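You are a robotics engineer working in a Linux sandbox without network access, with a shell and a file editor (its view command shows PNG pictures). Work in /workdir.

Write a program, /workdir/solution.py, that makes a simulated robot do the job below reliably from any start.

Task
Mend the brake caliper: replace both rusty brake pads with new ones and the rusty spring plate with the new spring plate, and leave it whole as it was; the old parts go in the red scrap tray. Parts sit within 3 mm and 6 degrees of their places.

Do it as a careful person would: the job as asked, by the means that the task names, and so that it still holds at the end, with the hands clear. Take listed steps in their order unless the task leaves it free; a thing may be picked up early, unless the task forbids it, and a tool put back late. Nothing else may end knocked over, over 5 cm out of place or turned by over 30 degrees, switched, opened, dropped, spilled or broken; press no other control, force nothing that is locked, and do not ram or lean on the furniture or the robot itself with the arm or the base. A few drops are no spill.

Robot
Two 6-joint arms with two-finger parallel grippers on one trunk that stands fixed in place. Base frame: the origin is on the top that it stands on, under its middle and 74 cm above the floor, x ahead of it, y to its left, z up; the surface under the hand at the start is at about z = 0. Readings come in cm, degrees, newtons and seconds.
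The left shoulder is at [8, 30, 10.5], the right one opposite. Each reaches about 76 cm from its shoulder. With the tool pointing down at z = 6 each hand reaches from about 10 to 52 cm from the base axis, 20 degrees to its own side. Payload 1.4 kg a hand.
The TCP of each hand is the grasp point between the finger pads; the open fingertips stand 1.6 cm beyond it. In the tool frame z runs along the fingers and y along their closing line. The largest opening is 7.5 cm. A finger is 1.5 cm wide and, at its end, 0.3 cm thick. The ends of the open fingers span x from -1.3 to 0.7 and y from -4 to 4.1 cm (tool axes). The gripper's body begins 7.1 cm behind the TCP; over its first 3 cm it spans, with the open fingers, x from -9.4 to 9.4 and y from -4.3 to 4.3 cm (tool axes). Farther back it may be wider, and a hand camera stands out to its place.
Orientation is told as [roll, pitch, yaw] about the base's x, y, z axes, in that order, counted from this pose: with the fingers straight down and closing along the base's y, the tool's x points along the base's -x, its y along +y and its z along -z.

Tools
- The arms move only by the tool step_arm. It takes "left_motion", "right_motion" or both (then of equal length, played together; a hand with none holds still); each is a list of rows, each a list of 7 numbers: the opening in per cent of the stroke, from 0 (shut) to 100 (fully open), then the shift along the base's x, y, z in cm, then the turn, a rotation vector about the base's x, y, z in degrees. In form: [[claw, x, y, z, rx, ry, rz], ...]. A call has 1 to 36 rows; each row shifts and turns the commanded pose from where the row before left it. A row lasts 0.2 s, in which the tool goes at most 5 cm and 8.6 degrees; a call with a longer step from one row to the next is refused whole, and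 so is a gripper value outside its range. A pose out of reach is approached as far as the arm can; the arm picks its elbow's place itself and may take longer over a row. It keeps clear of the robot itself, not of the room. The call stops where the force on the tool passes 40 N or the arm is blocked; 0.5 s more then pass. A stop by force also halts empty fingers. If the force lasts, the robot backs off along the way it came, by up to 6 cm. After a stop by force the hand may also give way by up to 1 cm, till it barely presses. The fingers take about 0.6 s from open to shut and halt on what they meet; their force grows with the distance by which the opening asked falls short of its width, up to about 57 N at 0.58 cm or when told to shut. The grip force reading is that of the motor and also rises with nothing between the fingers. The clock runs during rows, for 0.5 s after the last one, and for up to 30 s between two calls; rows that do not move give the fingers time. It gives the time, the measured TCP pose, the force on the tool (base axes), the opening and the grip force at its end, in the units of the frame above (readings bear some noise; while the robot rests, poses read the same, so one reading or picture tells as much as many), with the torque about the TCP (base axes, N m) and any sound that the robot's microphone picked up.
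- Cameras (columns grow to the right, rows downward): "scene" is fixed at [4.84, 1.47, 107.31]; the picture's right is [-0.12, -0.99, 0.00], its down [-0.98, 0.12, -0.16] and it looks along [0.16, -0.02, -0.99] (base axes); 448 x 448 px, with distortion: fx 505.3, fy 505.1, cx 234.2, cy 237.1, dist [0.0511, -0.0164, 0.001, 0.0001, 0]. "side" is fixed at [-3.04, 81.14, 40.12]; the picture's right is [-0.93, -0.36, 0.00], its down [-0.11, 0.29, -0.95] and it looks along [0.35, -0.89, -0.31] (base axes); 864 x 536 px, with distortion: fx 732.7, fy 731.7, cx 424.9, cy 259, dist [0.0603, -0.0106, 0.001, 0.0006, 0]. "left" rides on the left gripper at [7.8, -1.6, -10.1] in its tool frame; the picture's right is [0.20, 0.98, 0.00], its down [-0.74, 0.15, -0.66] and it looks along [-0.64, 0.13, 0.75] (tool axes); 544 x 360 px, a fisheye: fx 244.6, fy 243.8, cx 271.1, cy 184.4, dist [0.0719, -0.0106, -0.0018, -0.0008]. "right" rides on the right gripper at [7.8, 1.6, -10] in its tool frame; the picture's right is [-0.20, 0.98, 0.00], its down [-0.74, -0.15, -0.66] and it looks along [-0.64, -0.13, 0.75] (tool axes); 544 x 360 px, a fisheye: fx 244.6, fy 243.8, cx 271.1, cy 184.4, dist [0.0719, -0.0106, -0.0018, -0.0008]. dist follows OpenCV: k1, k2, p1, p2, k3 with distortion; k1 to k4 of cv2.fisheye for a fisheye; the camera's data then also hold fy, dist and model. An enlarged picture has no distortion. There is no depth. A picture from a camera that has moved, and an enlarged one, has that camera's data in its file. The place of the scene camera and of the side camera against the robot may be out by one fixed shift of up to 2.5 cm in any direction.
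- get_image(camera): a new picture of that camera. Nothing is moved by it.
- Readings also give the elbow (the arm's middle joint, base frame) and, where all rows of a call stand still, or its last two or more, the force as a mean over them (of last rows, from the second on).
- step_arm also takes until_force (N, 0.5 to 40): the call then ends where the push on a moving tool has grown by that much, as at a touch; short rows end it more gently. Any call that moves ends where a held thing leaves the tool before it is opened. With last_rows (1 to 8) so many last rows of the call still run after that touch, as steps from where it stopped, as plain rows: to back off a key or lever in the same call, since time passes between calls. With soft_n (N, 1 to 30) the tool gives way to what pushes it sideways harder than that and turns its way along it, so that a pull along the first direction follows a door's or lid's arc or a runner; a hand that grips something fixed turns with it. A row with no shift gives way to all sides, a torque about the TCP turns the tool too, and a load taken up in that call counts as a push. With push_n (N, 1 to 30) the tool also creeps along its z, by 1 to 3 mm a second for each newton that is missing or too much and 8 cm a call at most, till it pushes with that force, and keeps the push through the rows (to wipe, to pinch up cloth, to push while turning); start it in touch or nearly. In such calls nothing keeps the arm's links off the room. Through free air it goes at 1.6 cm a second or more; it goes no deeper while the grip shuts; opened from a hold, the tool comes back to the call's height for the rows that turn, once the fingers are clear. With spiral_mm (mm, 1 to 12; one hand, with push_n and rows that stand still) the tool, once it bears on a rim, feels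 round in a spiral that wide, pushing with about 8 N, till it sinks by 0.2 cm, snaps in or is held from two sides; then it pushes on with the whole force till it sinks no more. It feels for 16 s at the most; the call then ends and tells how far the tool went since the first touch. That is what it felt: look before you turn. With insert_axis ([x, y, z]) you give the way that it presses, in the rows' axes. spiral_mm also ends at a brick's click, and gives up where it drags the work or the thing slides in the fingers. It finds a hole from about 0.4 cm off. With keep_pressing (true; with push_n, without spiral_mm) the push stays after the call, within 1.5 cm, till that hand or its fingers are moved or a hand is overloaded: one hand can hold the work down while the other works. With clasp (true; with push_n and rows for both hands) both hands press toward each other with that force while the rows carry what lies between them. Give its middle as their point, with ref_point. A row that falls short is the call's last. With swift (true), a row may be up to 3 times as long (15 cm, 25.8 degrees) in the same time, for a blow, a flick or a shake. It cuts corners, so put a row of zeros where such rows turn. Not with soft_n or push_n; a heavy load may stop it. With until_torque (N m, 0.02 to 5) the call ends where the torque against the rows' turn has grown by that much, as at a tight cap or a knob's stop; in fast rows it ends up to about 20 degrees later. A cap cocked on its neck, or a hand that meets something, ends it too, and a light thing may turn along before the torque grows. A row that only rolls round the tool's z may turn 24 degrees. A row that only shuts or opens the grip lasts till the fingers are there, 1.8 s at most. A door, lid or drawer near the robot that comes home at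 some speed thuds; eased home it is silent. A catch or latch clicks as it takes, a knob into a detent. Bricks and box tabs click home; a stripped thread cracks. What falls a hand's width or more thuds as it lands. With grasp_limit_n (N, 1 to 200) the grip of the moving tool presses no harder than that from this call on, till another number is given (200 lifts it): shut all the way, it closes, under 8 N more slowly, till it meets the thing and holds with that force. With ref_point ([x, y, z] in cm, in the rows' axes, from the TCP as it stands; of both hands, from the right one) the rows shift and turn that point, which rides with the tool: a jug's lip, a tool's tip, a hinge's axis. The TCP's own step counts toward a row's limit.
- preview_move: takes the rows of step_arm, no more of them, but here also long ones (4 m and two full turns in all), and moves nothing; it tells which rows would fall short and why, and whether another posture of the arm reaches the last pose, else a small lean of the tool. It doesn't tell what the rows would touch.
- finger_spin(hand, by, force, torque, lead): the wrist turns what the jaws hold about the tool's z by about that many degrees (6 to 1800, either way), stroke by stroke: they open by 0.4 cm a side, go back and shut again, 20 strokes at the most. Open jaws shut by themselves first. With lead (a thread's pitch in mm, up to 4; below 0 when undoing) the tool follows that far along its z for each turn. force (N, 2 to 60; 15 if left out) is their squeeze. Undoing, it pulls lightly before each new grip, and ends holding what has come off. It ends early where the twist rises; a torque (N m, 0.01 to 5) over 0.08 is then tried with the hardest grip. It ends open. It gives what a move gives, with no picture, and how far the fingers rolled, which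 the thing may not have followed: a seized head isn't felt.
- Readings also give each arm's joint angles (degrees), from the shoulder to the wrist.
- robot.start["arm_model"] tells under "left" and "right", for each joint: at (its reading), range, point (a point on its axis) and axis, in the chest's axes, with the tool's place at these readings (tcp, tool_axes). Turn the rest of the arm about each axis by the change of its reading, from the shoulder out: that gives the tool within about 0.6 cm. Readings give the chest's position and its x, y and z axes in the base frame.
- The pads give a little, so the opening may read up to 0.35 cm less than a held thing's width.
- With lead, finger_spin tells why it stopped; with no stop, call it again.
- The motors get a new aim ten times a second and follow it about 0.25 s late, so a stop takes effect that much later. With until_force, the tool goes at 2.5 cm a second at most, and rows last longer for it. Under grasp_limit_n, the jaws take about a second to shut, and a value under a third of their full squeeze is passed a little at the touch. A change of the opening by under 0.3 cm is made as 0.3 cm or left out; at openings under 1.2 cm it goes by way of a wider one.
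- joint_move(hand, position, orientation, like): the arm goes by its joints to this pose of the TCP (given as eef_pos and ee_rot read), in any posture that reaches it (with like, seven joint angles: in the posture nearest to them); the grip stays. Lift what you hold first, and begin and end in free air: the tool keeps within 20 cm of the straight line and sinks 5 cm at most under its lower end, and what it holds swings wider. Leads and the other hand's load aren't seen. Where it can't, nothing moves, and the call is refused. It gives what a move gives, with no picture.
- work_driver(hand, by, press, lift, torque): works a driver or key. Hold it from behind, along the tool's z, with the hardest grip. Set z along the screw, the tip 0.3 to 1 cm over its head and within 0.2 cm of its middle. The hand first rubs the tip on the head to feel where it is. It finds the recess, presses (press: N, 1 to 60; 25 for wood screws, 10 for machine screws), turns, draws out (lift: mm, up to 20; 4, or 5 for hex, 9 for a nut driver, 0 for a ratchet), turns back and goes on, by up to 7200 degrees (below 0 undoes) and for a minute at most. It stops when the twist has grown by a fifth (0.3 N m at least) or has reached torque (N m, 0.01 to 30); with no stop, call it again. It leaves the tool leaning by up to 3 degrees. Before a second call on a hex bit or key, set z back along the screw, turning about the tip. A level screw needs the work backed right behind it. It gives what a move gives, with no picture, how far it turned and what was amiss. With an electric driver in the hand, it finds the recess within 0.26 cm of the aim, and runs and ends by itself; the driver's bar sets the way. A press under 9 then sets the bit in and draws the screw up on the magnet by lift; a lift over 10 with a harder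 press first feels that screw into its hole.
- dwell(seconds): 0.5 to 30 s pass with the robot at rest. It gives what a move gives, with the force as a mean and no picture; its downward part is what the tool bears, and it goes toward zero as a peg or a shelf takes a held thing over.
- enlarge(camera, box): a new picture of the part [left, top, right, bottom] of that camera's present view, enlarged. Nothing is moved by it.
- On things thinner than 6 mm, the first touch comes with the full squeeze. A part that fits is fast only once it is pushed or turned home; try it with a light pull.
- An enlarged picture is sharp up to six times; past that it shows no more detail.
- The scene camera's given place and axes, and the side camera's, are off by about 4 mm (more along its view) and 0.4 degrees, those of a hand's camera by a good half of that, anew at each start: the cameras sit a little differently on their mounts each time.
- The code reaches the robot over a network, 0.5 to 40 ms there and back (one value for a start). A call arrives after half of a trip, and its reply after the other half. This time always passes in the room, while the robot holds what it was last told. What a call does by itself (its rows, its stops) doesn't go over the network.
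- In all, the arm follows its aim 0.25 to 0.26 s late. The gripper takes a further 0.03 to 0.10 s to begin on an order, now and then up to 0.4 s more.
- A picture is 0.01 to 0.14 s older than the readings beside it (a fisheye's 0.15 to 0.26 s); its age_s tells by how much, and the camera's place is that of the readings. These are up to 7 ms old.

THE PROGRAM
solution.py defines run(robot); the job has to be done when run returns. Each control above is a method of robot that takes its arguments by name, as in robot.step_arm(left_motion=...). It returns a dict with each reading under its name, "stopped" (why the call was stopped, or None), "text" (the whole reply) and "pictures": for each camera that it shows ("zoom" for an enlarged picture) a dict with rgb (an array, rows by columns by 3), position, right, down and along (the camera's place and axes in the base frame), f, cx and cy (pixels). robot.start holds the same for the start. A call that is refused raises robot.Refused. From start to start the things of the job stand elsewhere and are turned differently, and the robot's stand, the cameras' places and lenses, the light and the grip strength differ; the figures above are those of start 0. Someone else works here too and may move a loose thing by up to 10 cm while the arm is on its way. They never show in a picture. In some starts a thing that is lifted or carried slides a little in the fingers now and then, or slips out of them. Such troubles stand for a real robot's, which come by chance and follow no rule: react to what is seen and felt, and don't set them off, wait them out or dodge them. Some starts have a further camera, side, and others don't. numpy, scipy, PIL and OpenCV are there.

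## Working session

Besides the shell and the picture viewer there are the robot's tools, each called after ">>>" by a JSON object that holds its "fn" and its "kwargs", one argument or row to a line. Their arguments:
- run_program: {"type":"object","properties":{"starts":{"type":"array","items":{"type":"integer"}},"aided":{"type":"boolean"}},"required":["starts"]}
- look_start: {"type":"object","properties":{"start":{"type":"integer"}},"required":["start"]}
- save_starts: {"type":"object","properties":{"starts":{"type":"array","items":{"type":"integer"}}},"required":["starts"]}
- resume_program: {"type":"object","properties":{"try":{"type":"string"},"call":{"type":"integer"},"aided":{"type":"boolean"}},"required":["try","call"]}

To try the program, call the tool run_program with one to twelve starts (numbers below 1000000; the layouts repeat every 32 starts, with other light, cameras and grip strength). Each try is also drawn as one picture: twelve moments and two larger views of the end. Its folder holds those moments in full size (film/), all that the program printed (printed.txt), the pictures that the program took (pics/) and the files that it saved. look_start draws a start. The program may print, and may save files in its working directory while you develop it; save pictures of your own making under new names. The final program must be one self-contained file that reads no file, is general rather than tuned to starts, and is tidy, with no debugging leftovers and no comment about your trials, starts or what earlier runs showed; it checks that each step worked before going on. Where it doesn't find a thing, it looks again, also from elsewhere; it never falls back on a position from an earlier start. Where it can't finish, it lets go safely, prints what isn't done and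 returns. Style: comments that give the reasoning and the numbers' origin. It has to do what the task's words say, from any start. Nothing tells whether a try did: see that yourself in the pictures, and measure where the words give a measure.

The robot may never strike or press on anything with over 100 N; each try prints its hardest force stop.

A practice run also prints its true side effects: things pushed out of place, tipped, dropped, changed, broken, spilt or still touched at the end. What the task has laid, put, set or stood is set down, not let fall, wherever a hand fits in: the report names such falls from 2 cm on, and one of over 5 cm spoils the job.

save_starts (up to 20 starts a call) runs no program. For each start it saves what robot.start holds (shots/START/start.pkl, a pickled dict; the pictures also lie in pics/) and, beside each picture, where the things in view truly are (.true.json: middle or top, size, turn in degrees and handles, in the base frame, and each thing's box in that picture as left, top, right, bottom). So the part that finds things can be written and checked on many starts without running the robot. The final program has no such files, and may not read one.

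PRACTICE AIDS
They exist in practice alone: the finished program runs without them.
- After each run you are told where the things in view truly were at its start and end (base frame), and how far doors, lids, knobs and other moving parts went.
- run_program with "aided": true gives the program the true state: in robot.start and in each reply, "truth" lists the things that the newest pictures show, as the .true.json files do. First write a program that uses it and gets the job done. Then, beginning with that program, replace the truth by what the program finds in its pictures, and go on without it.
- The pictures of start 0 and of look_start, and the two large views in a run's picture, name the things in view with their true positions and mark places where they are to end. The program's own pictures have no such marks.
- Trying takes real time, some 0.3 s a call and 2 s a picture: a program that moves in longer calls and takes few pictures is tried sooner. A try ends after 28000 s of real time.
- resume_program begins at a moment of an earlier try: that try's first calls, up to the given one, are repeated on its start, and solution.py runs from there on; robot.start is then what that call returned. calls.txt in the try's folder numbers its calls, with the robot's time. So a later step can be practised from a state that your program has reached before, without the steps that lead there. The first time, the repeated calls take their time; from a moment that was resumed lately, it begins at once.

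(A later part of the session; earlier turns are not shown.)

```bash
cd /workdir && cat src/h_plan.py src/i_find.py src/i_sight.py dev/dbg.py
```

```text
# ---------------------------------------------------------------------------
# Keeping clear
# ---------------------------------------------------------------------------

FINGER_POINTS = [finger.outline(0.4) for finger in FINGERS]
PALM_POINTS = np.vstack([PALM.outline(1.5), CAMERA.outline(1.5)])


def hand_shapes(T, width):
    """What of the hand can hide things from its camera."""
    return [(FINGERS[0], T @ move(y=width / 2)), (FINGERS[1], T @ move(y=-width / 2)), (PALM, T)]


def rod(a, b, radius):
    """A solid around a line, for the robot's own links."""
    ball = radius * unit([v for v in itertools.product((-1, 0, 1), repeat=3) if any(v)])
    return [(GREY, np.vstack([ball + a, ball + b]))]


def arm_shape(arm):
    T, joints, _ = arm.real.walk(arm.q)
    line = [joints[0] * (1, 1, 0), *joints[1:], T[:3, 3]]
    return Shape(sum((rod(a, b, 6) for a, b in zip(line, line[1:])), []))


FOOT, POLE = Shape(rod((0, 0, 0), (0, 0, 5), 6.5)), Shape(rod((0, 0, 0), (0, 0, 100), 3))  # the trunk


def distance(P, radius, obstacles, enough):
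    """The least distance of balls at P from the obstacles, counted up to 'enough'."""
    least = enough
    for shape, T in obstacles:
        local = (P - T[:3, 3]) @ T[:3, :3]
        near = np.maximum(shape.low - local, local - shape.high).max(1) - radius < least
        if near.any():
            least = min(least, (shape.distance(local[near]) - radius[near]).min())
    return least


class Planner:
    """Where the working arm may go among the things whose places are known."""

    def __init__(self, arm, things):
        self.arm, self.things, self.fixed = arm, things, [(FOOT, np.eye(4))]
        self.held, self.grip = None, None  # the thing in the hand, and its pose in the tool's frame

    def obstacles(self, *without):
        known = [t for t in self.things if t.T is not None and t is not self.held and t not in without]
        return [(t.shape, t.T) for t in known] + self.fixed + [(POLE, np.eye(4))]

    def room(self, q, width, obstacles, load=None, enough=3.0):
        """The least distance of the arm, and of points that it carries, from the obstacles, the bench and itself."""
        T, joints, axes = self.arm.real.walk(q)
        hand = [FINGER_POINTS[0] + (0, width / 2, 0), FINGER_POINTS[1] - (0, width / 2, 0), PALM_POINTS]
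        hand = apply(T, np.vstack(hand + ([] if load is None else [load])))
        # The links are 8 cm thick; the wrist's yaw motor stands out along its axis.
        links = np.vstack([np.linspace(joints[1], joints[2], 6)[2:], np.linspace(joints[2], joints[3], 7),
                           joints[4] + 1.5 * axes[4]])
        P, radius = np.vstack([hand, links]), np.r_[np.zeros(len(hand)), np.full(len(links), 4.5)]
        own = np.vstack([np.linspace(joints[1], joints[2], 7), joints[0] - (0, 0, 3), joints[0]])
        itself = cdist(hand[::3], own).min() - 5.0
        bench = (P[:, 2] - radius).min() + 0.3  # its height is known well, so fingertips may come close
        return distance(P, radius, obstacles, min(enough, itself, bench))

    def allows(self, poses, width, without=(), load=None, room=0.3, margin=3.0):
        """Whether the arm reaches all these poses, that far from its joints' limits and from the other things."""
        qs = []
        for T in poses:
            q, spare = self.arm.real.solve(T, qs[-1] if qs else None)
            if spare < margin:
                return False
            qs.append(q)
        obstacles = self.obstacles(*without)
        return all(self.room(q, width, obstacles, load, room) >= room for q in qs)

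    def load(self):
        return None if self.held is None else apply(self.grip, self.held.points)

    def bearing(self, p):
        to = np.asarray(p)[:2] - self.arm.real.base[:2]
        return np.degrees(np.arctan2(to[1], to[0]))

    def raised(self, q, height, radius=None):
        """Joint angles with the tool at least that high, and that far out, leaning outward as far as the wrist needs."""
        T = self.arm.real.forward(q)
        heading, out = rot((0, 0, self.bearing(T[:3, 3]))), radius - norm(T[:2, 3] - self.arm.real.base[:2]) if radius else 0
        if T[2, 3] >= height and out == 0:
            return q
        for lean in range(0, 50, 7):
            up = pose((*T[:2, 3], max(height, T[2, 3])) + out * heading[:, 0], rot(-lean * heading[:, 1]) @ T[:3, :3])
            solved, margin = self.arm.real.solve(up, q)
            if margin > 3:
                return solved
        return None

    def route(self, goal):
        """Corners of a free way to joint angles 'goal'; it goes up, over and down."""
        start, width, load, obstacles = self.arm.q, self.arm.opening, self.load(), self.obstacles()
        width = max(width, self.arm.width)
        ends = [self.room(q, width, obstacles, load) for q in (start, goal)]
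        low = min(self.arm.real.forward(q)[2, 3] for q in (start, goal))
        far = norm(gap(self.arm.T, self.arm.real.forward(goal))[:2]) > 8
        # Long ways lead over the tallest loose things (9.2 cm), as these may have been moved.
        level = 12 + (2 if load is None else max(2, load[:, 2].max())) if far else low
        best, best_spare = None, -1.5
        for radius, height in itertools.product((None, 28, 22, 38), level + np.array([0, 3, 6, 10, 14])):
            corners = [start, self.raised(start, height, radius), self.raised(goal, height, radius), goal]
            if any(q is None for q in corners):
                continue
            qs = np.vstack([np.linspace(a, b, int(np.abs(b - a).max() / 2.5) + 2) for a, b in zip(corners, corners[1:])])
            P = np.array([self.arm.real.forward(q)[:3, 3] for q in qs])
            # Near its ends a way cannot have more room than the ends have.
            wanted = np.minimum(2.0, np.minimum(*[end + 0.25 * np.linalg.norm(P - p, axis=1) - 0.3
                                                  for end, p in zip(ends, P[[0, -1]])]))
            room = np.array([self.room(q, width, obstacles, load, 2.0) for q in qs])
            if (room >= wanted - 1e-6).all():
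                return corners[1:]
            if (room - wanted).min() > best_spare and (room > np.minimum(wanted - 0.2, 0.3)).all():
                best, best_spare = corners[1:], (room - wanted).min()
        if best is None:
            raise Trouble("no free way was found")
        return best

    def eased(self, T, point=None, axis=None):
        """Pose T, tipped about a point (and a level axis) no more than the wrist needs to reach it."""
        point = T[:3, 3] if point is None else point
        outward = -rot((0, 0, self.bearing(point)))[:, 1]
        axis = outward if axis is None else axis * np.sign(axis @ outward)
        for angle in range(0, 41, 4):
            tipped = pose(point) @ turn(*angle * axis) @ pose(-point) @ T
            if self.arm.real.solve(tipped)[1] > 4:
                return tipped
        return T

    def go(self, T):
        q, margin = self.arm.real.solve(T)
        if margin < 0.5:
            raise Trouble("a pose is out of reach")
        self.arm.travel(self.route(q), pace=7 if self.held is None else 5)

    def vantage(self, target, away, spin=0, out=22, aside=0):
        """A free pose that has the target 'away' cm beyond the fingers, where the camera sees it well."""
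        for more, less, farther in [(0, 1, 0), (8, 1, 0), (0, 0.7, 2), (16, 0.7, 0), (8, 0.4, 4), (25, 0.4, 4), (-10, 0, 4),
                                    (15, 0, 8), (35, 0, 8)]:
            R = rot((0, 0, self.bearing(target))) @ rot((aside * less, -out - more, 0)) @ rot((0, 0, spin * less)) @ DOWN
            T = pose(target - (away + farther) * R[:, 2], R)
            q, margin = self.arm.real.solve(T)
            if margin > 4 and self.room(q, STROKE, self.obstacles(), self.load()) > 2.5:
                return T
        return None


# ---------------------------------------------------------------------------
# Searching a picture
# ---------------------------------------------------------------------------

CELL = 0.5  # the bench is mapped in cells of this size, as far as the arms reach
GRID = np.stack(np.meshgrid(np.arange(0, 78, CELL), np.arange(-66, 66, CELL), indexing="ij"), -1)


def cell_of(p):
    return tuple(np.clip((p[:2] - GRID[0, 0]) / CELL, 0, np.subtract(GRID.shape[:2], 1)).astype(int))


def mean_over(values, size):
    return ndimage.uniform_filter(values.astype(np.float32), int(size / CELL), mode="constant")


class TopView:
    """What a picture shows at a height above each cell of the bench, where no known thing is in the way."""

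    def __init__(self, pic, height, known):
        X = apply(inv(pic.T), np.dstack([GRID, np.full(GRID.shape[:2], height)]))
        uv, self.seen = pic.pixels(X), X[..., 2] > 1
        self.seen &= pic.inside(uv)
        self.seen[self.seen] = np.isinf(cast([(s, inv(pic.T) @ T) for s, T in known], unit(X[self.seen]))[0])
        self.seen = ndimage.binary_erosion(self.seen, iterations=2)
        image = pic.features(1.0)
        slope = np.hypot(*(cv2.Sobel(image[..., 0], cv2.CV_32F, k, 1 - k) / 8 for k in (0, 1)))
        # The bench fills most of the view; it is grey and its blotches and shadows have soft edges.
        look = sample(image, uv)
        look -= np.median(look[self.seen], axis=0) if self.seen.any() else 0
        self.hue, self.sharp = look[..., 1:], sample(cv2.dilate(slope, np.ones((3, 3))), uv) > 0.04
        self.grey = np.linalg.norm(self.hue, axis=-1) < 0.2
        self.bare = self.seen & self.grey & ~self.sharp & (np.abs(look[..., 0]) < 0.5)

    def bareness(self, size):
        """The share of bare bench in what is seen of a square around each cell."""
        return mean_over(self.bare, size) / (mean_over(self.seen, size) + 0.02)

    def seeds(self, colour, size):
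        """Places, the likeliest first, where something of that colour and size stands on bare bench."""
        if colour == STEEL:
            match = self.sharp & self.grey
        else:  # shade takes much of a colour's strength, but leaves its hue
            hue = TINTS[colour, 1:]
            match = (unit(self.hue) @ unit(hue) > 0.93) & (self.hue @ hue > 0.35 * hue @ hue)
        amount, share = mean_over(mean_over(match * self.seen, size), size / 2), self.bareness(2 * size + 6)
        peaks = (amount == ndimage.maximum_filter(amount, int(1.5 * size / CELL))) & (amount > 0.03) & (share > 0.15)
        spots = GRID[peaks][np.argsort(-(amount * share ** 2)[peaks])]
        return [p for k, p in enumerate(spots) if k == 0 or cdist([p], spots[:k]).min() > size / 2]


def sweep(pic, shape, rests, turns, spot, others, slack, prior):
    """The best fit of a shape that rests in one of these poses, turned by up to 'turns', within 'slack' of a spot."""
    to_camera, options = inv(pic.T), []
    hiding = [(s, to_camera @ T) for s, T in others]
    for rest in rests:
        middle = np.r_[spot, apply(rest, shape.middle)[2]]
        scale = pic.f[0] / norm(middle - pic.T[:3, 3])
        for yaw in np.arange(0, turns, 60 / shape.radius):  # a step moves the shape's rim by a centimetre
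            T = flat(*spot, yaw) @ rest
            edges = Edges(pic, shape, to_camera @ T, hiding, 120)
            if len(edges.P) > 25:
                shift, score = edges.best_shift(pic, slack * scale, round(max(1.0, 0.2 * scale), 1))
                moved = pic.on_level(pic.project(middle) + shift, middle[2]) - middle
                options.append((-score, len(options), pose(moved) @ T))
    fits = [Fit(pic, shape, T, others, 0.5, doubt(prior, inv(T) @ pose(apply(T, shape.middle))))
            for _, _, T in sorted(options)[:5]]
    return max(fits, key=lambda fit: fit.score, default=None)


# ---------------------------------------------------------------------------
# Looking
# ---------------------------------------------------------------------------

# Where an arm looks over the bench from: its bearing, and how far the camera is turned, both toward the other arm.
LOOKOUTS = [(-20, 80), (55, -80), (25, 0), (10, 80), (20, -80), (65, 0), (-20, 0), (50, 80), (-40, -80)]
SEEN_AT = {YELLOW: 5, BLUE: 4, RED: 2, RUST: 1, STEEL: 1}  # about the height of what shows a thing's colour
SEEN = 0.3  # a right fit has 0.4 to 0.7 of its edges in the picture, a wrong one up to about 0.25


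class Eyes:
    """An arm with its camera, the fixed cameras, and what they have shown of the things on the bench."""

    def __init__(self, robot, side, bench):
        self.arm, self.bench, self.things, self.caliper = Arm(robot, side), bench, bench.things, bench.caliper
        self.plan = Planner(self.arm, self.things)
        self.stands = [Stand(robot, name) for name in ("scene", "side") if name in robot.start["pictures"]]
        self.bare = np.zeros(GRID.shape[:2], bool)  # where the bench was seen to be free

    def lookout(self, bearing, spin):
        """A pose near the arm's foot that is higher than all things on the bench."""
        inward = -np.sign(self.arm.real.base[1])
        return flat(*self.arm.real.base[:2], inward * bearing) @ tool((22, 0, 28), 0, 32) @ turn(z=-inward * spin)

    def park(self):
        self.plan.go(self.lookout(-52, 0))

    def around(self, *sought):
        """All else that may show in a picture."""
        if self.plan.held:
            self.plan.held.put(self.arm.T @ self.plan.grip)
        others = [(t.shape, t.T) for t in self.things if t not in sought and t.T is not None]
        return others + hand_shapes(self.arm.T, self.arm.width)

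    def own(self, camera):
        """What of the robot may show to a camera."""
        return self.plan.fixed + ([] if camera is self.arm else [(arm_shape(self.arm), np.eye(4))])

    def picture(self, thing, margin=0.0):
        self.around()
        box = block(GREY, *zip(thing.shape.low - margin, thing.shape.high + margin))[0][1]
        return self.arm.picture(apply(thing.T, box if margin else thing.shape.corners))

    def fit(self, pic, thing, slack, prior, guess=None):
        return Fit(pic, thing.shape, thing.T if guess is None else guess, self.around(thing), slack, prior)

    def sweep_at(self, camera, thing, spot, slack):
        """The fit of a thing, with what sits in it, that rests any way near a spot; None if it is not there."""
        riders = [t for t in self.things if t.carrier is thing]
        shape = Shape(thing.shape.solids + sum((placed(t.shape.solids, t.offset) for t in riders), []))
        reach = (slack + 0.8 * shape.radius) * np.array([-1, 1])
        pic = camera.picture(block(GREY, spot[0] + reach, spot[1] + reach, (0, shape.high[2]))[0][1])
        prior = [1, 1, 0.3, 0.6, 0.6, 6] if camera.aligned else [2, 2, 1.5, 3, 3, 6]
        turns = 180 if len(thing.twins) > 1 and len(thing.rests) == 1 and not riders else 360
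        fit = sweep(pic, shape, thing.rests, turns, spot, self.around(thing, *riders) + self.own(camera), slack, prior)
        # Of the many poses tried, some suit by chance, and the more so the fewer edges they have in view.
        if fit and fit.score > SEEN - 0.02 + 2 / np.sqrt(fit.count + 1) and norm(apply(fit.T, shape.middle)[:2] - spot) < 2 * slack:
            return fit
        return None

    # -- things whose places are nearly known

    def sight_caliper(self, slack=0.25):
        """Set the arm's calibration right by a look at the caliper; gives the picture if that worked."""
        caliper, guess = self.caliper, self.caliper.T
        if slack > 2:
            rough = self.sweep_at(self.arm, caliper, guess[:2, 3], 2 * slack)
            guess = min((rough.T @ M for M in caliper.twins), key=lambda T: norm(gap(T, caliper.T)[3:])) if rough else guess
        pic = self.picture(caliper, slack if slack > 1 else 0)
        fit = self.fit(pic, caliper, min(slack, 1.5), doubt([slack] * 3 + [3 * slack] * 3, move(z=6)), guess)
        if fit.score < SEEN or fit.count < 200 or not self.arm.learn(pic, fit, True):
            return None
        change = flat(*self.arm.error[MARK]) @ inv(caliper.T)
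        for thing in self.things:
            if thing.carrier is None and thing.T is not None:
                thing.put(change @ thing.T)
        return pic

    def sight(self, thing, slack):
        """Set right the place of a thing that rests on something level; tells whether it is there."""
        pic = self.picture(thing, slack) if thing.shape.radius < 15 else self.arm.picture()
        fit = self.fit(pic, thing, slack, doubt([slack, slack, 0.15, 0.5, 0.5, 8], inv(thing.T) @ pose(thing.middle())))
        if fit.score > SEEN:
            thing.put(fit.T, thing.carrier)
        return fit.score > SEEN

    def sight_held(self):
        """Set right how the held thing lies in the fingers, between which it can slide and swivel."""
        thing, pinch = self.plan.held, move(z=1.0)
        pic, fits = self.picture(thing, 0.5), []
        prior = doubt([0.3, 0.03, 0.3, 0.2, 5, 0.2], inv(self.plan.grip) @ pinch)
        for angle in (0, 8, -8, 16, -16, 24, -24):
            guess = self.arm.T @ pinch @ turn(y=angle) @ inv(pinch) @ self.plan.grip
            fits.append(self.fit(pic, thing, 0.25 if angle == 0 else 0.6, prior, guess))
            if fits[0].score > 0.55:
                break
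        fit = max(fits, key=lambda f: f.score)
        if fit.score > SEEN:
            self.plan.grip = inv(self.arm.T) @ fit.T
        return fit.score > SEEN

    # -- things whose places are not known

    def views(self):
        """The cameras to search with, in turn; the arm moves on before each of its views."""
        self.park()
        yield from self.stands
        for lookout in LOOKOUTS:
            try:
                self.plan.go(self.lookout(*lookout))
            except Trouble:
                continue
            yield self.arm

    def spot(self, camera, pic, thing):
        """Find a thing in a wide picture. It must stand on bare bench, as the leaflet has drawings that look like it."""
        size = 1.1 * thing.shape.radius
        for seed in TopView(pic, SEEN_AT[thing.colour], self.around() + self.own(camera)).seeds(thing.colour, size)[:3]:
            fit = self.sweep_at(camera, thing, seed, 2 + 0.45 * size)
            if fit and pic.inside(pic.project(apply(fit.T, thing.points))).mean() > 0.8:
                thing.put(fit.T)
                if TopView(pic, 0, self.around() + self.own(camera)).bareness(2 * size + 2)[cell_of(thing.middle())] > 0.3:
                    return
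                thing.put(None)

    def seek(self, *things, least=1):
        """Find things on the bench, in view after view, and note on the way where the bench is bare."""
        for thing in things:
            thing.put(None)
        for count, camera in enumerate(self.views(), 1):
            pic = camera.picture()
            for thing in things:
                if thing.T is None:
                    self.spot(camera, pic, thing)
            if camera.aligned:
                self.bare |= TopView(pic, 0, self.around() + self.own(camera)).bare
            if count >= least and all(t.T is not None for t in things):
                return
        missing = [t.name for t in things if t.T is None]
        if missing:
            raise Trouble("not found: " + ", ".join(missing))

    # -- calibration

    def calibrate(self):
        """Learn the errors of the arm and the fixed cameras from views of the caliper, and where the pins' heads are."""
        views = [(18, 0, 22, 0), (15, -50, 25, 15), (13, -95, 28, 0), (13, -40, 45, -15), (13, 40, 45, 15),
                 (13, 95, 28, 0), (13, 50, 25, -20), (11, 0, 15, 0), (12, 0, 25, 30), (12, 0, 25, -30)]
        caliper, good, heads = self.caliper, 0, np.zeros(2)
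        self.arm.error[MARK] = *caliper.T[:2, 3], yaw_of(caliper.T)
        caliper.put(flat(*self.arm.error[MARK]))
        for view in views:
            T = self.plan.vantage(apply(caliper.T, (0, 0, 5)), *view)
            if T is not None:
                self.plan.go(T)
                pic = self.sight_caliper([3, 1.5, 1.5, 1.2, 0.6][min(good, 4)])
                good += pic is not None
                for k, M in enumerate(caliper.twins if pic else []):
                    others = [(caliper.shape, caliper.T), *hand_shapes(self.arm.T, self.arm.width)]
                    fit = Fit(pic, HEADS, caliper.T @ M, others, 0.1, doubt([0.05] * 3 + [0.2] * 3))
                    heads[k] += (fit.score - SEEN) * fit.count
        if good < 6:
            raise Trouble("the arm could not be calibrated on the caliper")
        self.arm.error[MARK][2] += 180 * heads.argmax()
        caliper.put(flat(*self.arm.error[MARK]))
        self.arm.aligned = True
        self.park()
        for stand in self.stands:
            fit = self.sweep_at(stand, caliper, caliper.T[:2, 3], 6)
            stand.aligned = fit is not None
            if stand.aligned:
                stand.shift = pose(apply(caliper.T, (0, 0, 5)) - apply(fit.T, (0, 0, 5)))
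        self.stands = [stand for stand in self.stands if stand.aligned]




# ---- development only: overlays of all fits, and a log
import os, pickle, time, sys, traceback
from PIL import Image
np.set_printoptions(precision=2,suppress=True,linewidth=200)
DBG=dict(n=0,calls=0,job=None,f=None,who=('','',0),pics=True,t0=time.time())
_NAMES={id(globals()[n]):n for n in 'CALIPER HOLDER TRAY PIN OLD_PAD NEW_PAD OLD_SPRING NEW_SPRING PALM'.split()}
_NAMES.update({id(FINGERS[0]):'FINGERS[0]',id(FINGERS[1]):'FINGERS[1]'})
def log(*a):
    with open('log.txt','a') as f: print(*a,file=f)
def overlay(pic,shape,T,others=(),name='',img=None,col=(0,255,0)):
    e=Edges(pic,shape,inv(pic.T)@T,[(s,inv(pic.T)@M) for s,M in others],1200)
    im=pic.rgb.copy() if img is None else img
    for u in e.uv: im[int(round(u[1])),int(round(u[0]))]=col
    return im
def packpic(pic):
    p=dict(pic.__dict__); p['_features']={}; p['rgb']=cv2.imencode('.jpg',pic.rgb,[1,97])[1]; return p
def savefit(pic,shape,f,others,guess=None,tag='f',name=None,**kw):
    DBG['n']+=1; name=name or _NAMES.get(id(shape),"x"); n=f'{tag}{DBG["n"]:03d}_{name}'
    im=overlay(pic,shape,f.T,others) if f else pic.rgb.copy()
    if f: cv2.putText(im,f'{n} {f.score:.2f} {f.count}',(4,14),0,.5,(255,0,255),1)
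    Image.fromarray(im).save(n+'.jpg',quality=85)
    pickle.dump(dict(pic=packpic(pic),shape=name,T=f and f.T,guess=guess,others=[(_NAMES.get(id(s)),M) for s,M in others],**kw),open(n+'.pkl','wb'))
    return n
_fit=Eyes.fit
def fit(self,pic,thing,slack,prior,guess=None):
    f=_fit(self,pic,thing,slack,prior,guess); g=thing.T if guess is None else guess
    if pic is DBG.get('lastfit') and f.score<=DBG['best']+.005: return f
    DBG['lastfit'],DBG['best']=pic,f.score
    n=savefit(pic,thing.shape,f,self.around(thing),g,slack=slack,prior=prior,tool=self.arm.T,width=self.arm.width)
    log(' ',n,sys._getframe(1).f_code.co_name,'%.2f'%f.score,f.count,gap(np.eye(4),inv(g)@f.T)); return f
Eyes.fit=fit
_sweep=sweep
def sweep(pic,shape,rests,turns,spot,others,slack,prior):
    t=time.time(); f=_sweep(pic,shape,rests,turns,spot,others,slack,prior); L=sys._getframe(1).f_locals
    n=savefit(pic,shape,f,others,tag='f',name=_NAMES[id(L['thing'].shape)],spot=spot,slack=slack,prior=prior)
    log(' ',n,'SWEEP',getattr(L['camera'],'name','hand'),np.array(spot),*(('%.2f'%f.score,f.count,f.T[:3,3],'yaw %.0f tilt %.0f'%(yaw_of(f.T),tilt_of(f.T))) if f else ()),'%.1fs'%(time.time()-t)); return f
_TopView=TopView.__init__
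def _tv(self,pic,height,known):
    _TopView(self,pic,height,known)
    if pic is not DBG.get('last'):
        DBG['last']=pic; n=savefit(pic,None,None,known,name='view'); log(' ',n)
TopView.__init__=_tv
_bn=TopView.bareness
def _bareness(self,size):
    r=_bn(self,size); L=sys._getframe(1).f_locals
    if 'fit' in L: log('     bareness %.2f'%r[cell_of(L['thing'].middle())])
    return r
TopView.bareness=_bareness
_take=Arm.take
def take(self,reply):
    _take(self,reply)
    if reply is self.robot.start: return
    for l in reply.get('text','').split('\n'):
        k=l.split(':')[0]
        if not (k.startswith(('left_','right_','left joints','right joints','clock','chest','picture')) or not l.strip()) and 'camera' not in l: log('   >>',l[:260])
Arm.take=take
_play=Arm.play
def play(self,path,rest=0,effort=np.zeros(6)):
    k=1+(sys._getframe(1).f_code.co_name=='sail'); who,who2,F=sys._getframe(k).f_code.co_name,sys._getframe(k+1).f_code.co_name,sys._getframe(k).f_locals.get('force')
    try: _play(self,path,rest,effort)
    finally:
        j=DBG['job']
        if j is not None and self is j.arm and j.caliper.T is not None:
            C=j.caliper.T; R=C[:3,:3]; d=gap(self.real.forward(path[-1]),self.T); ex=''
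            if who=='bear': ex='F %.1f'%norm(F)
            p=apply(inv(C),(self.T@j.plan.grip if j.plan.held else self.T)[:3,3])
            log('   ',who2[:9].ljust(9),who[:6].ljust(6),'H' if j.plan.held else 'T',p,'e',d[:3]@R,np.round(d[3:]@R,1),'f',np.round(self.force@R),'w',self.width,ex,'#%d'%DBG['calls'])
Arm.play=play
_learn=Arm.learn
def learn(self,pic,fit,m):
    ok=_learn(self,pic,fit,m)
    if not ok: log('  REJECTED')
    return ok
Arm.learn=learn
def _trouble(self,*a):
    Exception.__init__(self,*a); m='TROUBLE %s @%s #%d'%(a[0],','.join(x.name for x in traceback.extract_stack()[-5:-1]),DBG['calls']); log(m); print(m)
Trouble.__init__=_trouble
def _wrap(name):
    f=getattr(Job,name)
    def g(self,*a,**k):
        if name=='calibrate': DBG['job']=self
        log('=====',name,*[getattr(x,'name','') for x in a],'#%d'%DBG['calls'],'%.0fs'%(time.time()-DBG['t0']))
        r=f(self,*a,**k)
        if name in('seek','calibrate','relocate'): log('  ->',[(t.name,t.T[:3,3].round(1).tolist(),round(yaw_of(t.T))) for t in (a or [self.caliper]) if t.T is not None],[s.shift[:3,3].round(1).tolist() for s in self.stands])
        return r
    setattr(Job,name,g)
for _n in 'calibrate seek remove_pin scrap fit_pad fit_spring fit_pin withdraw relocate set_down pick stand_back'.split(): _wrap(_n)
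class _Counted:
    def __init__(s,r): s.r=r; s.start=r.start; s.Refused=r.Refused
    def __getattr__(s,n):
        f=getattr(s.r,n)
        def g(**k): DBG['calls']+=1; return f(**k)
        return g
_run=run
def run(robot): DBG['t0']=time.time(); _run(_Counted(robot))
```

```bash
cd /workdir && ls runs | tail -20 && grep -n -A70 '===== remove_pin' runs/025_start124/log.txt | head -150
```

```text
022_start5
022_start9
023_start37
023_start41
024_start64
024_start67
024_start73
024_start80
025_start100
025_start102
025_start104
025_start106
025_start111
025_start113
025_start115
025_start118
025_start124
025_start96
025_start97
025_start98
47:===== remove_pin pin #54 261s
48-    go        travel T [ 5.71 -3.62 14.11] e [-0.06  0.18 -0.06] [ 0.2 -0.1 -0.1] f [6. 6. 3.] w 3.04  #55
49-  f023_CALIPER sight_caliper 0.40 645 [ 0.08 -0.08 -0.01 -0.1  -0.4   0.03]
50-    settle    glide  T [ 5.29 -3.88 11.13] e [-0.19 -0.08 -0.04] [-0.4  0.3  0.1] f [7. 4. 2.] w 3.04  #58
51-    settle    glide  T [ 5.59 -3.75 11.08] e [ 0.12  0.05 -0.09] [ 0.1 -0.4 -0. ] f [5. 4. 2.] w 3.04  #59
52-    settle    glide  T [ 5.46 -3.73 11.2 ] e [-0.02  0.07  0.03] [-0.  -0.1  0. ] f [-3. -2. -3.] w 3.04  #60
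53-    close_on  push   T [ 5.25 -3.94 10.17] e [-0.12 -0.18 -0.01] [-0.4  0.3  0. ] f [6. 5. 1.] w 3.04  #61
54-    close_on  push   T [ 5.16 -3.82  9.31] e [-0.12 -0.02  0.14] [-0.2  0.2  0.2] f [5. 2. 2.] w 3.04  #62
55-    drive     bear   H [ 4.04 -3.89  8.51] e [ 0.04 -0.13  0.04] [-0.4 -0.1 -0. ] f [-12.  -6.  -7.] w 1.16 F 6.0 #64
56-    drive     bear   H [ 4.06 -3.87  8.56] e [0.02 0.03 0.04] [-0.2  0.1  0.1] f [-7. -0. -7.] w 1.16 F 8.0 #65
57-    drive     bear   H [ 4.04 -3.86  8.57] e [-0.02  0.02  0.01] [-0.3  0.1  0.1] f [-12.  -3.  -8.] w 1.16 F 10.0 #66
58-    drive     bear   H [ 3.99 -3.87  8.56] e [-0.05 -0.01 -0.01] [-0.2  0.1  0.1] f [-5.  5.  0.] w 1.16 F 12.0 #67
59-    drive     bear   H [ 3.97 -3.87  8.54] e [-0.02  0.01 -0.03] [-0.2  0.1  0.2] f [-5.  3. -0.] w 1.16 F 14.0 #68
60-    drive     bear   H [ 4.01 -3.92  8.55] e [ 0.04 -0.04  0.01] [-0.2  0.1  0.2] f [-8.  4. -0.] w 1.16 F 16.0 #69
61-    drive     bear   H [ 4.62 -3.9   8.49] e [ 0.59  0.02 -0.02] [-0.1 -1.2  0.1] f [-8.  3. -2.] w 1.16 F 18.0 #70
62-    drive     bear   H [ 5.28 -3.9   8.46] e [ 0.64  0.   -0.03] [-0.2 -1.5  0.1] f [-21.  -6.  -7.] w 1.16 F 17.6 #71
63-    drive     bear   H [ 6.   -3.88  8.46] e [ 0.7   0.01 -0.  ] [-0.1 -1.7  0. ] f [-22.  -6.  -7.] w 1.16 F 17.1 #72
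64-    drive     bear   H [ 6.95 -3.93  8.48] e [ 0.93 -0.04  0.02] [-0.  -2.1  0. ] f [-22.  -6.  -6.] w 1.16 F 16.4 #73
65-    drive     bear   H [ 7.84 -3.95  8.49] e [ 0.86 -0.02  0.01] [-0.1 -2.3 -0. ] f [-22.  -6.  -6.] w 1.16 F 15.2 #74
66-   >> heard: pop
67-   >> stopped in row 2 (left hand): the held thing left the tool; the commanded pose is now the measured one
68-TROUBLE the move was stopped: stopped in row 2 (left hand): the held thing left the tool; the commanded pose is now the measured one @bear,play,play,send #75
69-    drive     bear   H [13.75 -2.59  9.41] e [5.69 1.27 1.13] [  3.  -13.6  -2. ] f [-1. -0.  0.] w 0.0 F 14.1 #75
70-===== withdraw #75 287s
71-    withdraw  glide  H [13.77 -2.51  9.46] e [0.02 0.08 0.05] [-0.  -0.1 -0. ] f [-6. -4. -3.] w 0.0  #76
72-    let_go    glide  T [14.94 -2.5  15.64] e [0.14 0.1  0.08] [ 0.2 -0.4 -0. ] f [-8. -6. -4.] w 1.8  #78
73-===== relocate pin #78 290s
74-    go        travel T [ 5.85 -5.53 16.82] e [-0.16  0.06 -0.09] [-0.3  0.1  0.1] f [5. 4. 3.] w 1.8  #79
75-  f024_PIN sight 0.06 285 [-2.54 -1.37  0.66  0.02  0.    0.07]
76-  f025_PIN sight_lodged 0.06 109 [-0.2   0.   -0.    0.    0.02 -0.01]
77-  f026_PIN sight_lodged 0.08 128 [-0.1   0.02  0.01  0.   -0.02  0.05]
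78-  f027_PIN sight_lodged 0.10 140 [-0.04  0.    0.    0.   -0.08  0.11]
79-  f028_PIN sight_lodged 0.11 122 [-0.5  -0.01 -0.01  0.    0.09 -0.07]
80-  f029_PIN SWEEP hand [28.68 -3.7 ] 0.64 32 [35.29  2.19  0.63] yaw 57 tilt 3 2.7s
81-  -> [('pin', [35.3, 2.2, 0.6], 57)] [[-1.2, 0.3, -2.4], [-0.9, 0.1, -1.9]]
82:===== remove_pin pin #83 300s
83:===== remove_pin pin #83 300s
84-    go        travel T [ 5.72  2.92 14.12] e [-0.06  0.11  0.04] [-0.1  0.3  0.2] f [-6. -6. -4.] w 3.0  #84
85-  f030_CALIPER sight_caliper 0.47 538 [-0.02  0.02 -0.04  0.01 -0.19  0.01]
86-    settle    glide  T [ 5.49  3.31 11.03] e [ 0.01 -0.03 -0.1 ] [-0.1  0.3  0. ] f [7. 5. 1.] w 3.0  #87
87-    close_on  push   T [5.32 3.39 9.98] e [-0.06 -0.1  -0.11] [-0.1  0.2 -0.1] f [5. 3. 2.] w 3.0  #88
88-    close_on  push   T [5.2  3.52 9.03] e [-0.08 -0.16 -0.13] [-0.1  0.1 -0.1] f [-3. -4. -2.] w 3.0  #89
89-    drive     bear   H [4.07 3.62 8.49] e [ 0.07 -0.14  0.02] [-0.1 -0.1 -0.1] f [-3. -1. -2.] w 1.16 F 6.0 #91
90-    drive     bear   H [4.12 3.62 8.51] e [0.05 0.01 0.03] [-0.1 -0.1  0.1] f [-14.  -4.  -8.] w 1.16 F 8.0 #92
91-    drive     bear   H [4.09 3.59 8.51] e [-0.03 -0.04 -0.  ] [-0.1 -0.1 -0. ] f [-11.   2.  -3.] w 1.16 F 10.0 #93
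92-    drive     bear   H [4.08 3.58 8.51] e [-0.02 -0.01 -0.01] [ 0.1  0.2 -0. ] f [-8.  5.  0.] w 1.16 F 12.0 #94
93-    drive     bear   H [4.11 3.58 8.52] e [ 0.04 -0.    0.01] [0.1 0.2 0. ] f [-21.  -5.  -8.] w 1.16 F 14.0 #95
94-    drive     bear   H [4.09 3.56 8.52] e [-0.02 -0.02  0.  ] [0.2 0.2 0. ] f [-6.  7.  2.] w 1.16 F 16.0 #96
95-    drive     bear   H [4.17 3.54 8.53] e [ 0.08 -0.02  0.01] [0.  0.2 0.1] f [-21.  -1.  -9.] w 1.16 F 18.0 #97
96-    drive     bear   H [4.29 3.56 8.5 ] e [ 0.12  0.02 -0.02] [ 0.1 -0.1  0. ] f [-15.   2.  -5.] w 1.16 F 20.0 #98
97-    drive     bear   H [4.29 3.53 8.46] e [-0.   -0.03 -0.04] [ 0.  -0.1  0. ] f [-23.  -1.  -6.] w 1.16 F 20.8 #99
98-    drive     bear   H [4.42 3.56 8.46] e [0.13 0.03 0.  ] [ 0.1 -0.2  0.1] f [-28.  -6.  -9.] w 1.16 F 22.8 #100
99-    drive     bear   H [5.13 3.61 8.43] e [ 0.7   0.04 -0.01] [ 0.3 -1.1 -0.2] f [-27.  -7.  -9.] w 1.16 F 23.6 #101
100-    drive     bear   H [5.88 3.64 8.43] e [0.73 0.03 0.01] [ 0.4 -1.8 -0.1] f [-25.  -5.  -7.] w 1.16 F 23.0 #102
101-    drive     bear   H [7.09 3.74 8.44] e [1.18 0.1  0.02] [ 0.4 -2.7  0. ] f [-26.  -8.  -8.] w 1.16 F 22.2 #103
102-   >> heard: pop
103-    drive     bear   H [14.4   5.11  9.87] e [7.06 1.26 1.69] [  3.1 -17.2  -3.5] f [-7. -5. -3.] w 1.16 F 20.3 #104
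104-    remove_pi glide  H [14.72  3.79  8.58] e [0.21 0.03 0.11] [ 0.3 -0.5 -0. ] f [-3. -1. -1.] w 1.16  #105
105-  f031_PIN sight_held 0.45 336 [-0.12 -0.01  0.24  0.01  3.91  0.06]
106-===== set_down  #107 331s
107-    go        travel H [-22.92  11.     3.65] e [ 0.   -0.14  0.02] [-0.1 -0.3  0.3] f [0. 1. 2.] w 1.16  #108
108-  f032_PIN sight_held 0.36 341 [-0.11 -0.03  0.09  0.01 -0.6   0.1 ]
109-  f033_PIN sight_held 0.39 339 [ 0.08 -0.01 -0.22  0.02 -7.84  0.11]
110-    settle    glide  H [-22.99  10.99   2.  ] e [-0.06 -0.15  0.05] [-0.3 -0.1 -0. ] f [-2. -1.  3.] w 1.16  #111
111-    settle    glide  H [-23.    11.11   1.91] e [-0.07 -0.03 -0.04] [ 0.2 -0.2 -0.1] f [-1.  3.  1.] w 1.16  #112
112-    set_down  push   H [-22.92  11.04   1.43] e [ 0.02 -0.1  -0.02] [-0.1  0.1 -0.2] f [-2. -1.  2.] w 1.16  #113
113-    set_down  push   H [-22.87  11.06   0.88] e [ 0.06 -0.07 -0.08] [-0.3 -0.  -0.1] f [ 0. -5.  1.] w 1.16  #114
114-    let_go    glide  T [-22.82  12.11   6.77] e [ 0.02  0.15 -0.08] [ 0.3 -0.  -0. ] f [ 0. -0. -2.] w 2.56  #116
115-  f034_PIN sight 0.61 296 [-0.37 -0.1   0.12  0.06 -0.01  0.48]
116-===== scrap rusty spring plate #118 351s
117-    go        travel T [-0.49 -0.01 14.9 ] e [ 0.   -0.01 -0.22] [-0.2  0.1 -0.3] f [4. 6. 3.] w 2.84  #119
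118-  f035_CALIPER sight_caliper 0.46 678 [ 0.04 -0.04 -0.01 -0.08  0.09 -0.11]
119-    settle    glide  T [-0.46 -0.09 13.18] e [ 0.04 -0.09 -0.04] [-0.3  0.2  0.2] f [3. 5. 3.] w 2.84  #122
120-    close_on  push   T [-0.63 -0.25 11.87] e [-0.15 -0.21 -0.03] [-0.3  0.2  0.1] f [3. 5. 2.] w 2.84  #123
121-    close_on  push   T [-0.59 -0.15 10.59] e [-0.1  -0.15 -0.04] [-0.1  0.1 -0.2] f [-0. -1.  2.] w 2.84  #124
122-    take_up   rise   H [ 0.07 -0.08  7.89] e [ 0.07 -0.02 -0.09] [ 0.1 -0.1 -0. ] f [ 1.  0. -3.] w 1.52  #126
123-    take_up   rise   H [ 0.06 -0.09  8.68] e [ 0.06 -0.03 -0.09] [ 0.1 -0.1 -0. ] f [ 1.  0. -3.] w 1.52  #127
124-    take_up   rise   H [0.03 0.01 9.6 ] e [0.02 0.06 0.04] [ 0.2 -0.2  0. ] f [-1. -3. -3.] w 1.52  #128
125-    take_up   rise   H [ 0.04 -0.03 10.45] e [0.03 0.03 0.11] [ 0.1 -0.1 -0. ] f [-4. -5. -4.] w 1.52  #129
126-    take_up   rise   H [-0.   -0.08 11.22] e [-0.   -0.01  0.1 ] [ 0.   0.  -0.2] f [-4. -4. -3.] w 1.52  #130
127-    take_up   rise   H [ 0.08 -0.02 11.95] e [0.08 0.04 0.04] [ 0.3 -0.1 -0.1] f [-3. -3. -4.] w 1.52  #131
128-    take_up   rise   H [ 0.02  0.01 12.73] e [0.02 0.07 0.03] [ 0.3 -0.1 -0. ] f [-3. -5. -3.] w 1.52  #132
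129-    go        travel H [23.77 -2.11  4.35] e [-0.01  0.07 -0.1 ] [0.2 0.2 0.2] f [3. 2. 1.] w 1.52  #133
130-  f036_TRAY sight 0.62 621 [-0.55 -0.29 -0.07  0.19 -0.    0.12]
131-  f037_OLD_SPRING sight_held 0.51 760 [ 0.05  0.01 -0.07  0.05  0.57  0.08]
132-    settle    glide  H [24.21 -1.94  1.84] e [-0.13 -0.01 -0.06] [-0.4  0.4  0.2] f [11.  6.  2.] w 1.52  #137
133-    scrap     push   H [24.36 -1.95  1.31] e [-0.01 -0.03 -0.09] [-0.1 -0.   0.1] f [13.  7.  3.] w 1.52  #138
134-    scrap     push   H [24.32 -1.97  0.86] e [-0.03 -0.05 -0.04] [-0.3  0.   0.1] f [13.  7.  2.] w 1.52  #139
135-    scrap     push   H [24.31 -2.02  0.57] e [-0.06 -0.11  0.17] [-0.  -0.2 -0.1] f [11.  6.  5.] w 1.52  #140
136-    let_go    glide  T [22.79 -1.87  9.02] e [ 0.21 -0.01  0.24] [ 0.6 -0.9 -0.3] f [-9. -7. -3.] w 3.52  #142
137-  f038_OLD_SPRING sight 0.63 332 [-0.03 -0.1   0.05  0.23  0.05  0.11]
138-===== scrap rusty pad #144 385s
139-    go        travel T [ 2.31 -0.53 15.45] e [-0.01  0.02  0.04] [-0.1 -0.  -0.1] f [6. 3. 3.] w 2.44  #145
140-  f039_CALIPER sight_caliper 0.47 737 [-0.08  0.09  0.08  0.19  0.07  0.05]
141-    settle    glide  T [ 2.23 -0.77 13.46] e [-0.09 -0.22 -0.04] [-0.5  0.2  0. ] f [6. 4. 2.] w 2.44  #148
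142-    settle    glide  T [ 2.35 -0.5  13.49] e [ 0.03  0.04 -0.02] [ 0.  -0.1  0.1] f [-1. -1. -2.] w 2.44  #149
143-    close_on  push   T [ 2.23 -0.6  12.3 ] e [-0.1  -0.08  0.11] [-0.2  0.3 -0.1] f [4. 2. 2.] w 2.44  #150
144-    close_on  push   T [ 2.13 -0.78 10.79] e [-0.19 -0.23 -0.11] [-0.4  0.5 -0.1] f [5. 4. 1.] w 2.44  #151
145-    take_up   rise   H [ 2.51 -0.06  3.46] e [-0.06 -0.06 -0.08] [-0.   0.1 -0. ] f [ 1.  1. -6.] w 0.48  #153
146-    take_up   rise   H [ 2.55 -0.1   4.09] e [-0.02 -0.1  -0.19] [ 0.   0.1 -0.1] f [-0.  1. -6.] w 0.48  #154
147-    take_up   rise   H [ 2.55 -0.11  4.78] e [-0.02 -0.12 -0.24] [ 0.1  0.1 -0.2] f [ 1.  1. -6.] w 0.48  #155
148-    take_up   rise   H [ 2.6  -0.1   5.59] e [ 0.01 -0.12 -0.17] [ 0.1  0.  -0.2] f [-3. -1. -7.] w 0.48  #156
149-    take_up   rise   H [2.54 0.05 6.52] e [-0.06  0.02  0.02] [ 0.2 -0.1  0. ] f [-5. -5. -7.] w 0.48  #157
150-    take_up   rise   H [ 2.51 -0.04  7.23] e [-0.07 -0.06 -0.01] [ 0.1  0.  -0. ] f [-6. -4. -7.] w 0.48  #158
151-    take_up   rise   H [ 2.57 -0.    8.04] e [-0.01 -0.02  0.06] [ 0.1  0.  -0.1] f [-5. -5. -7.] w 0.48  #159
152-    take_up   rise   H [2.6  0.05 8.77] e [0.01 0.03 0.05] [ 0.1  0.  -0.1] f [-6. -5. -8.] w 0.48  #160
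153-    take_up   rise   H [2.59 0.02 9.49] e [0.02 0.   0.03] [ 0.1  0.1 -0.1] f [-5. -4. -5.] w 0.48  #161
```

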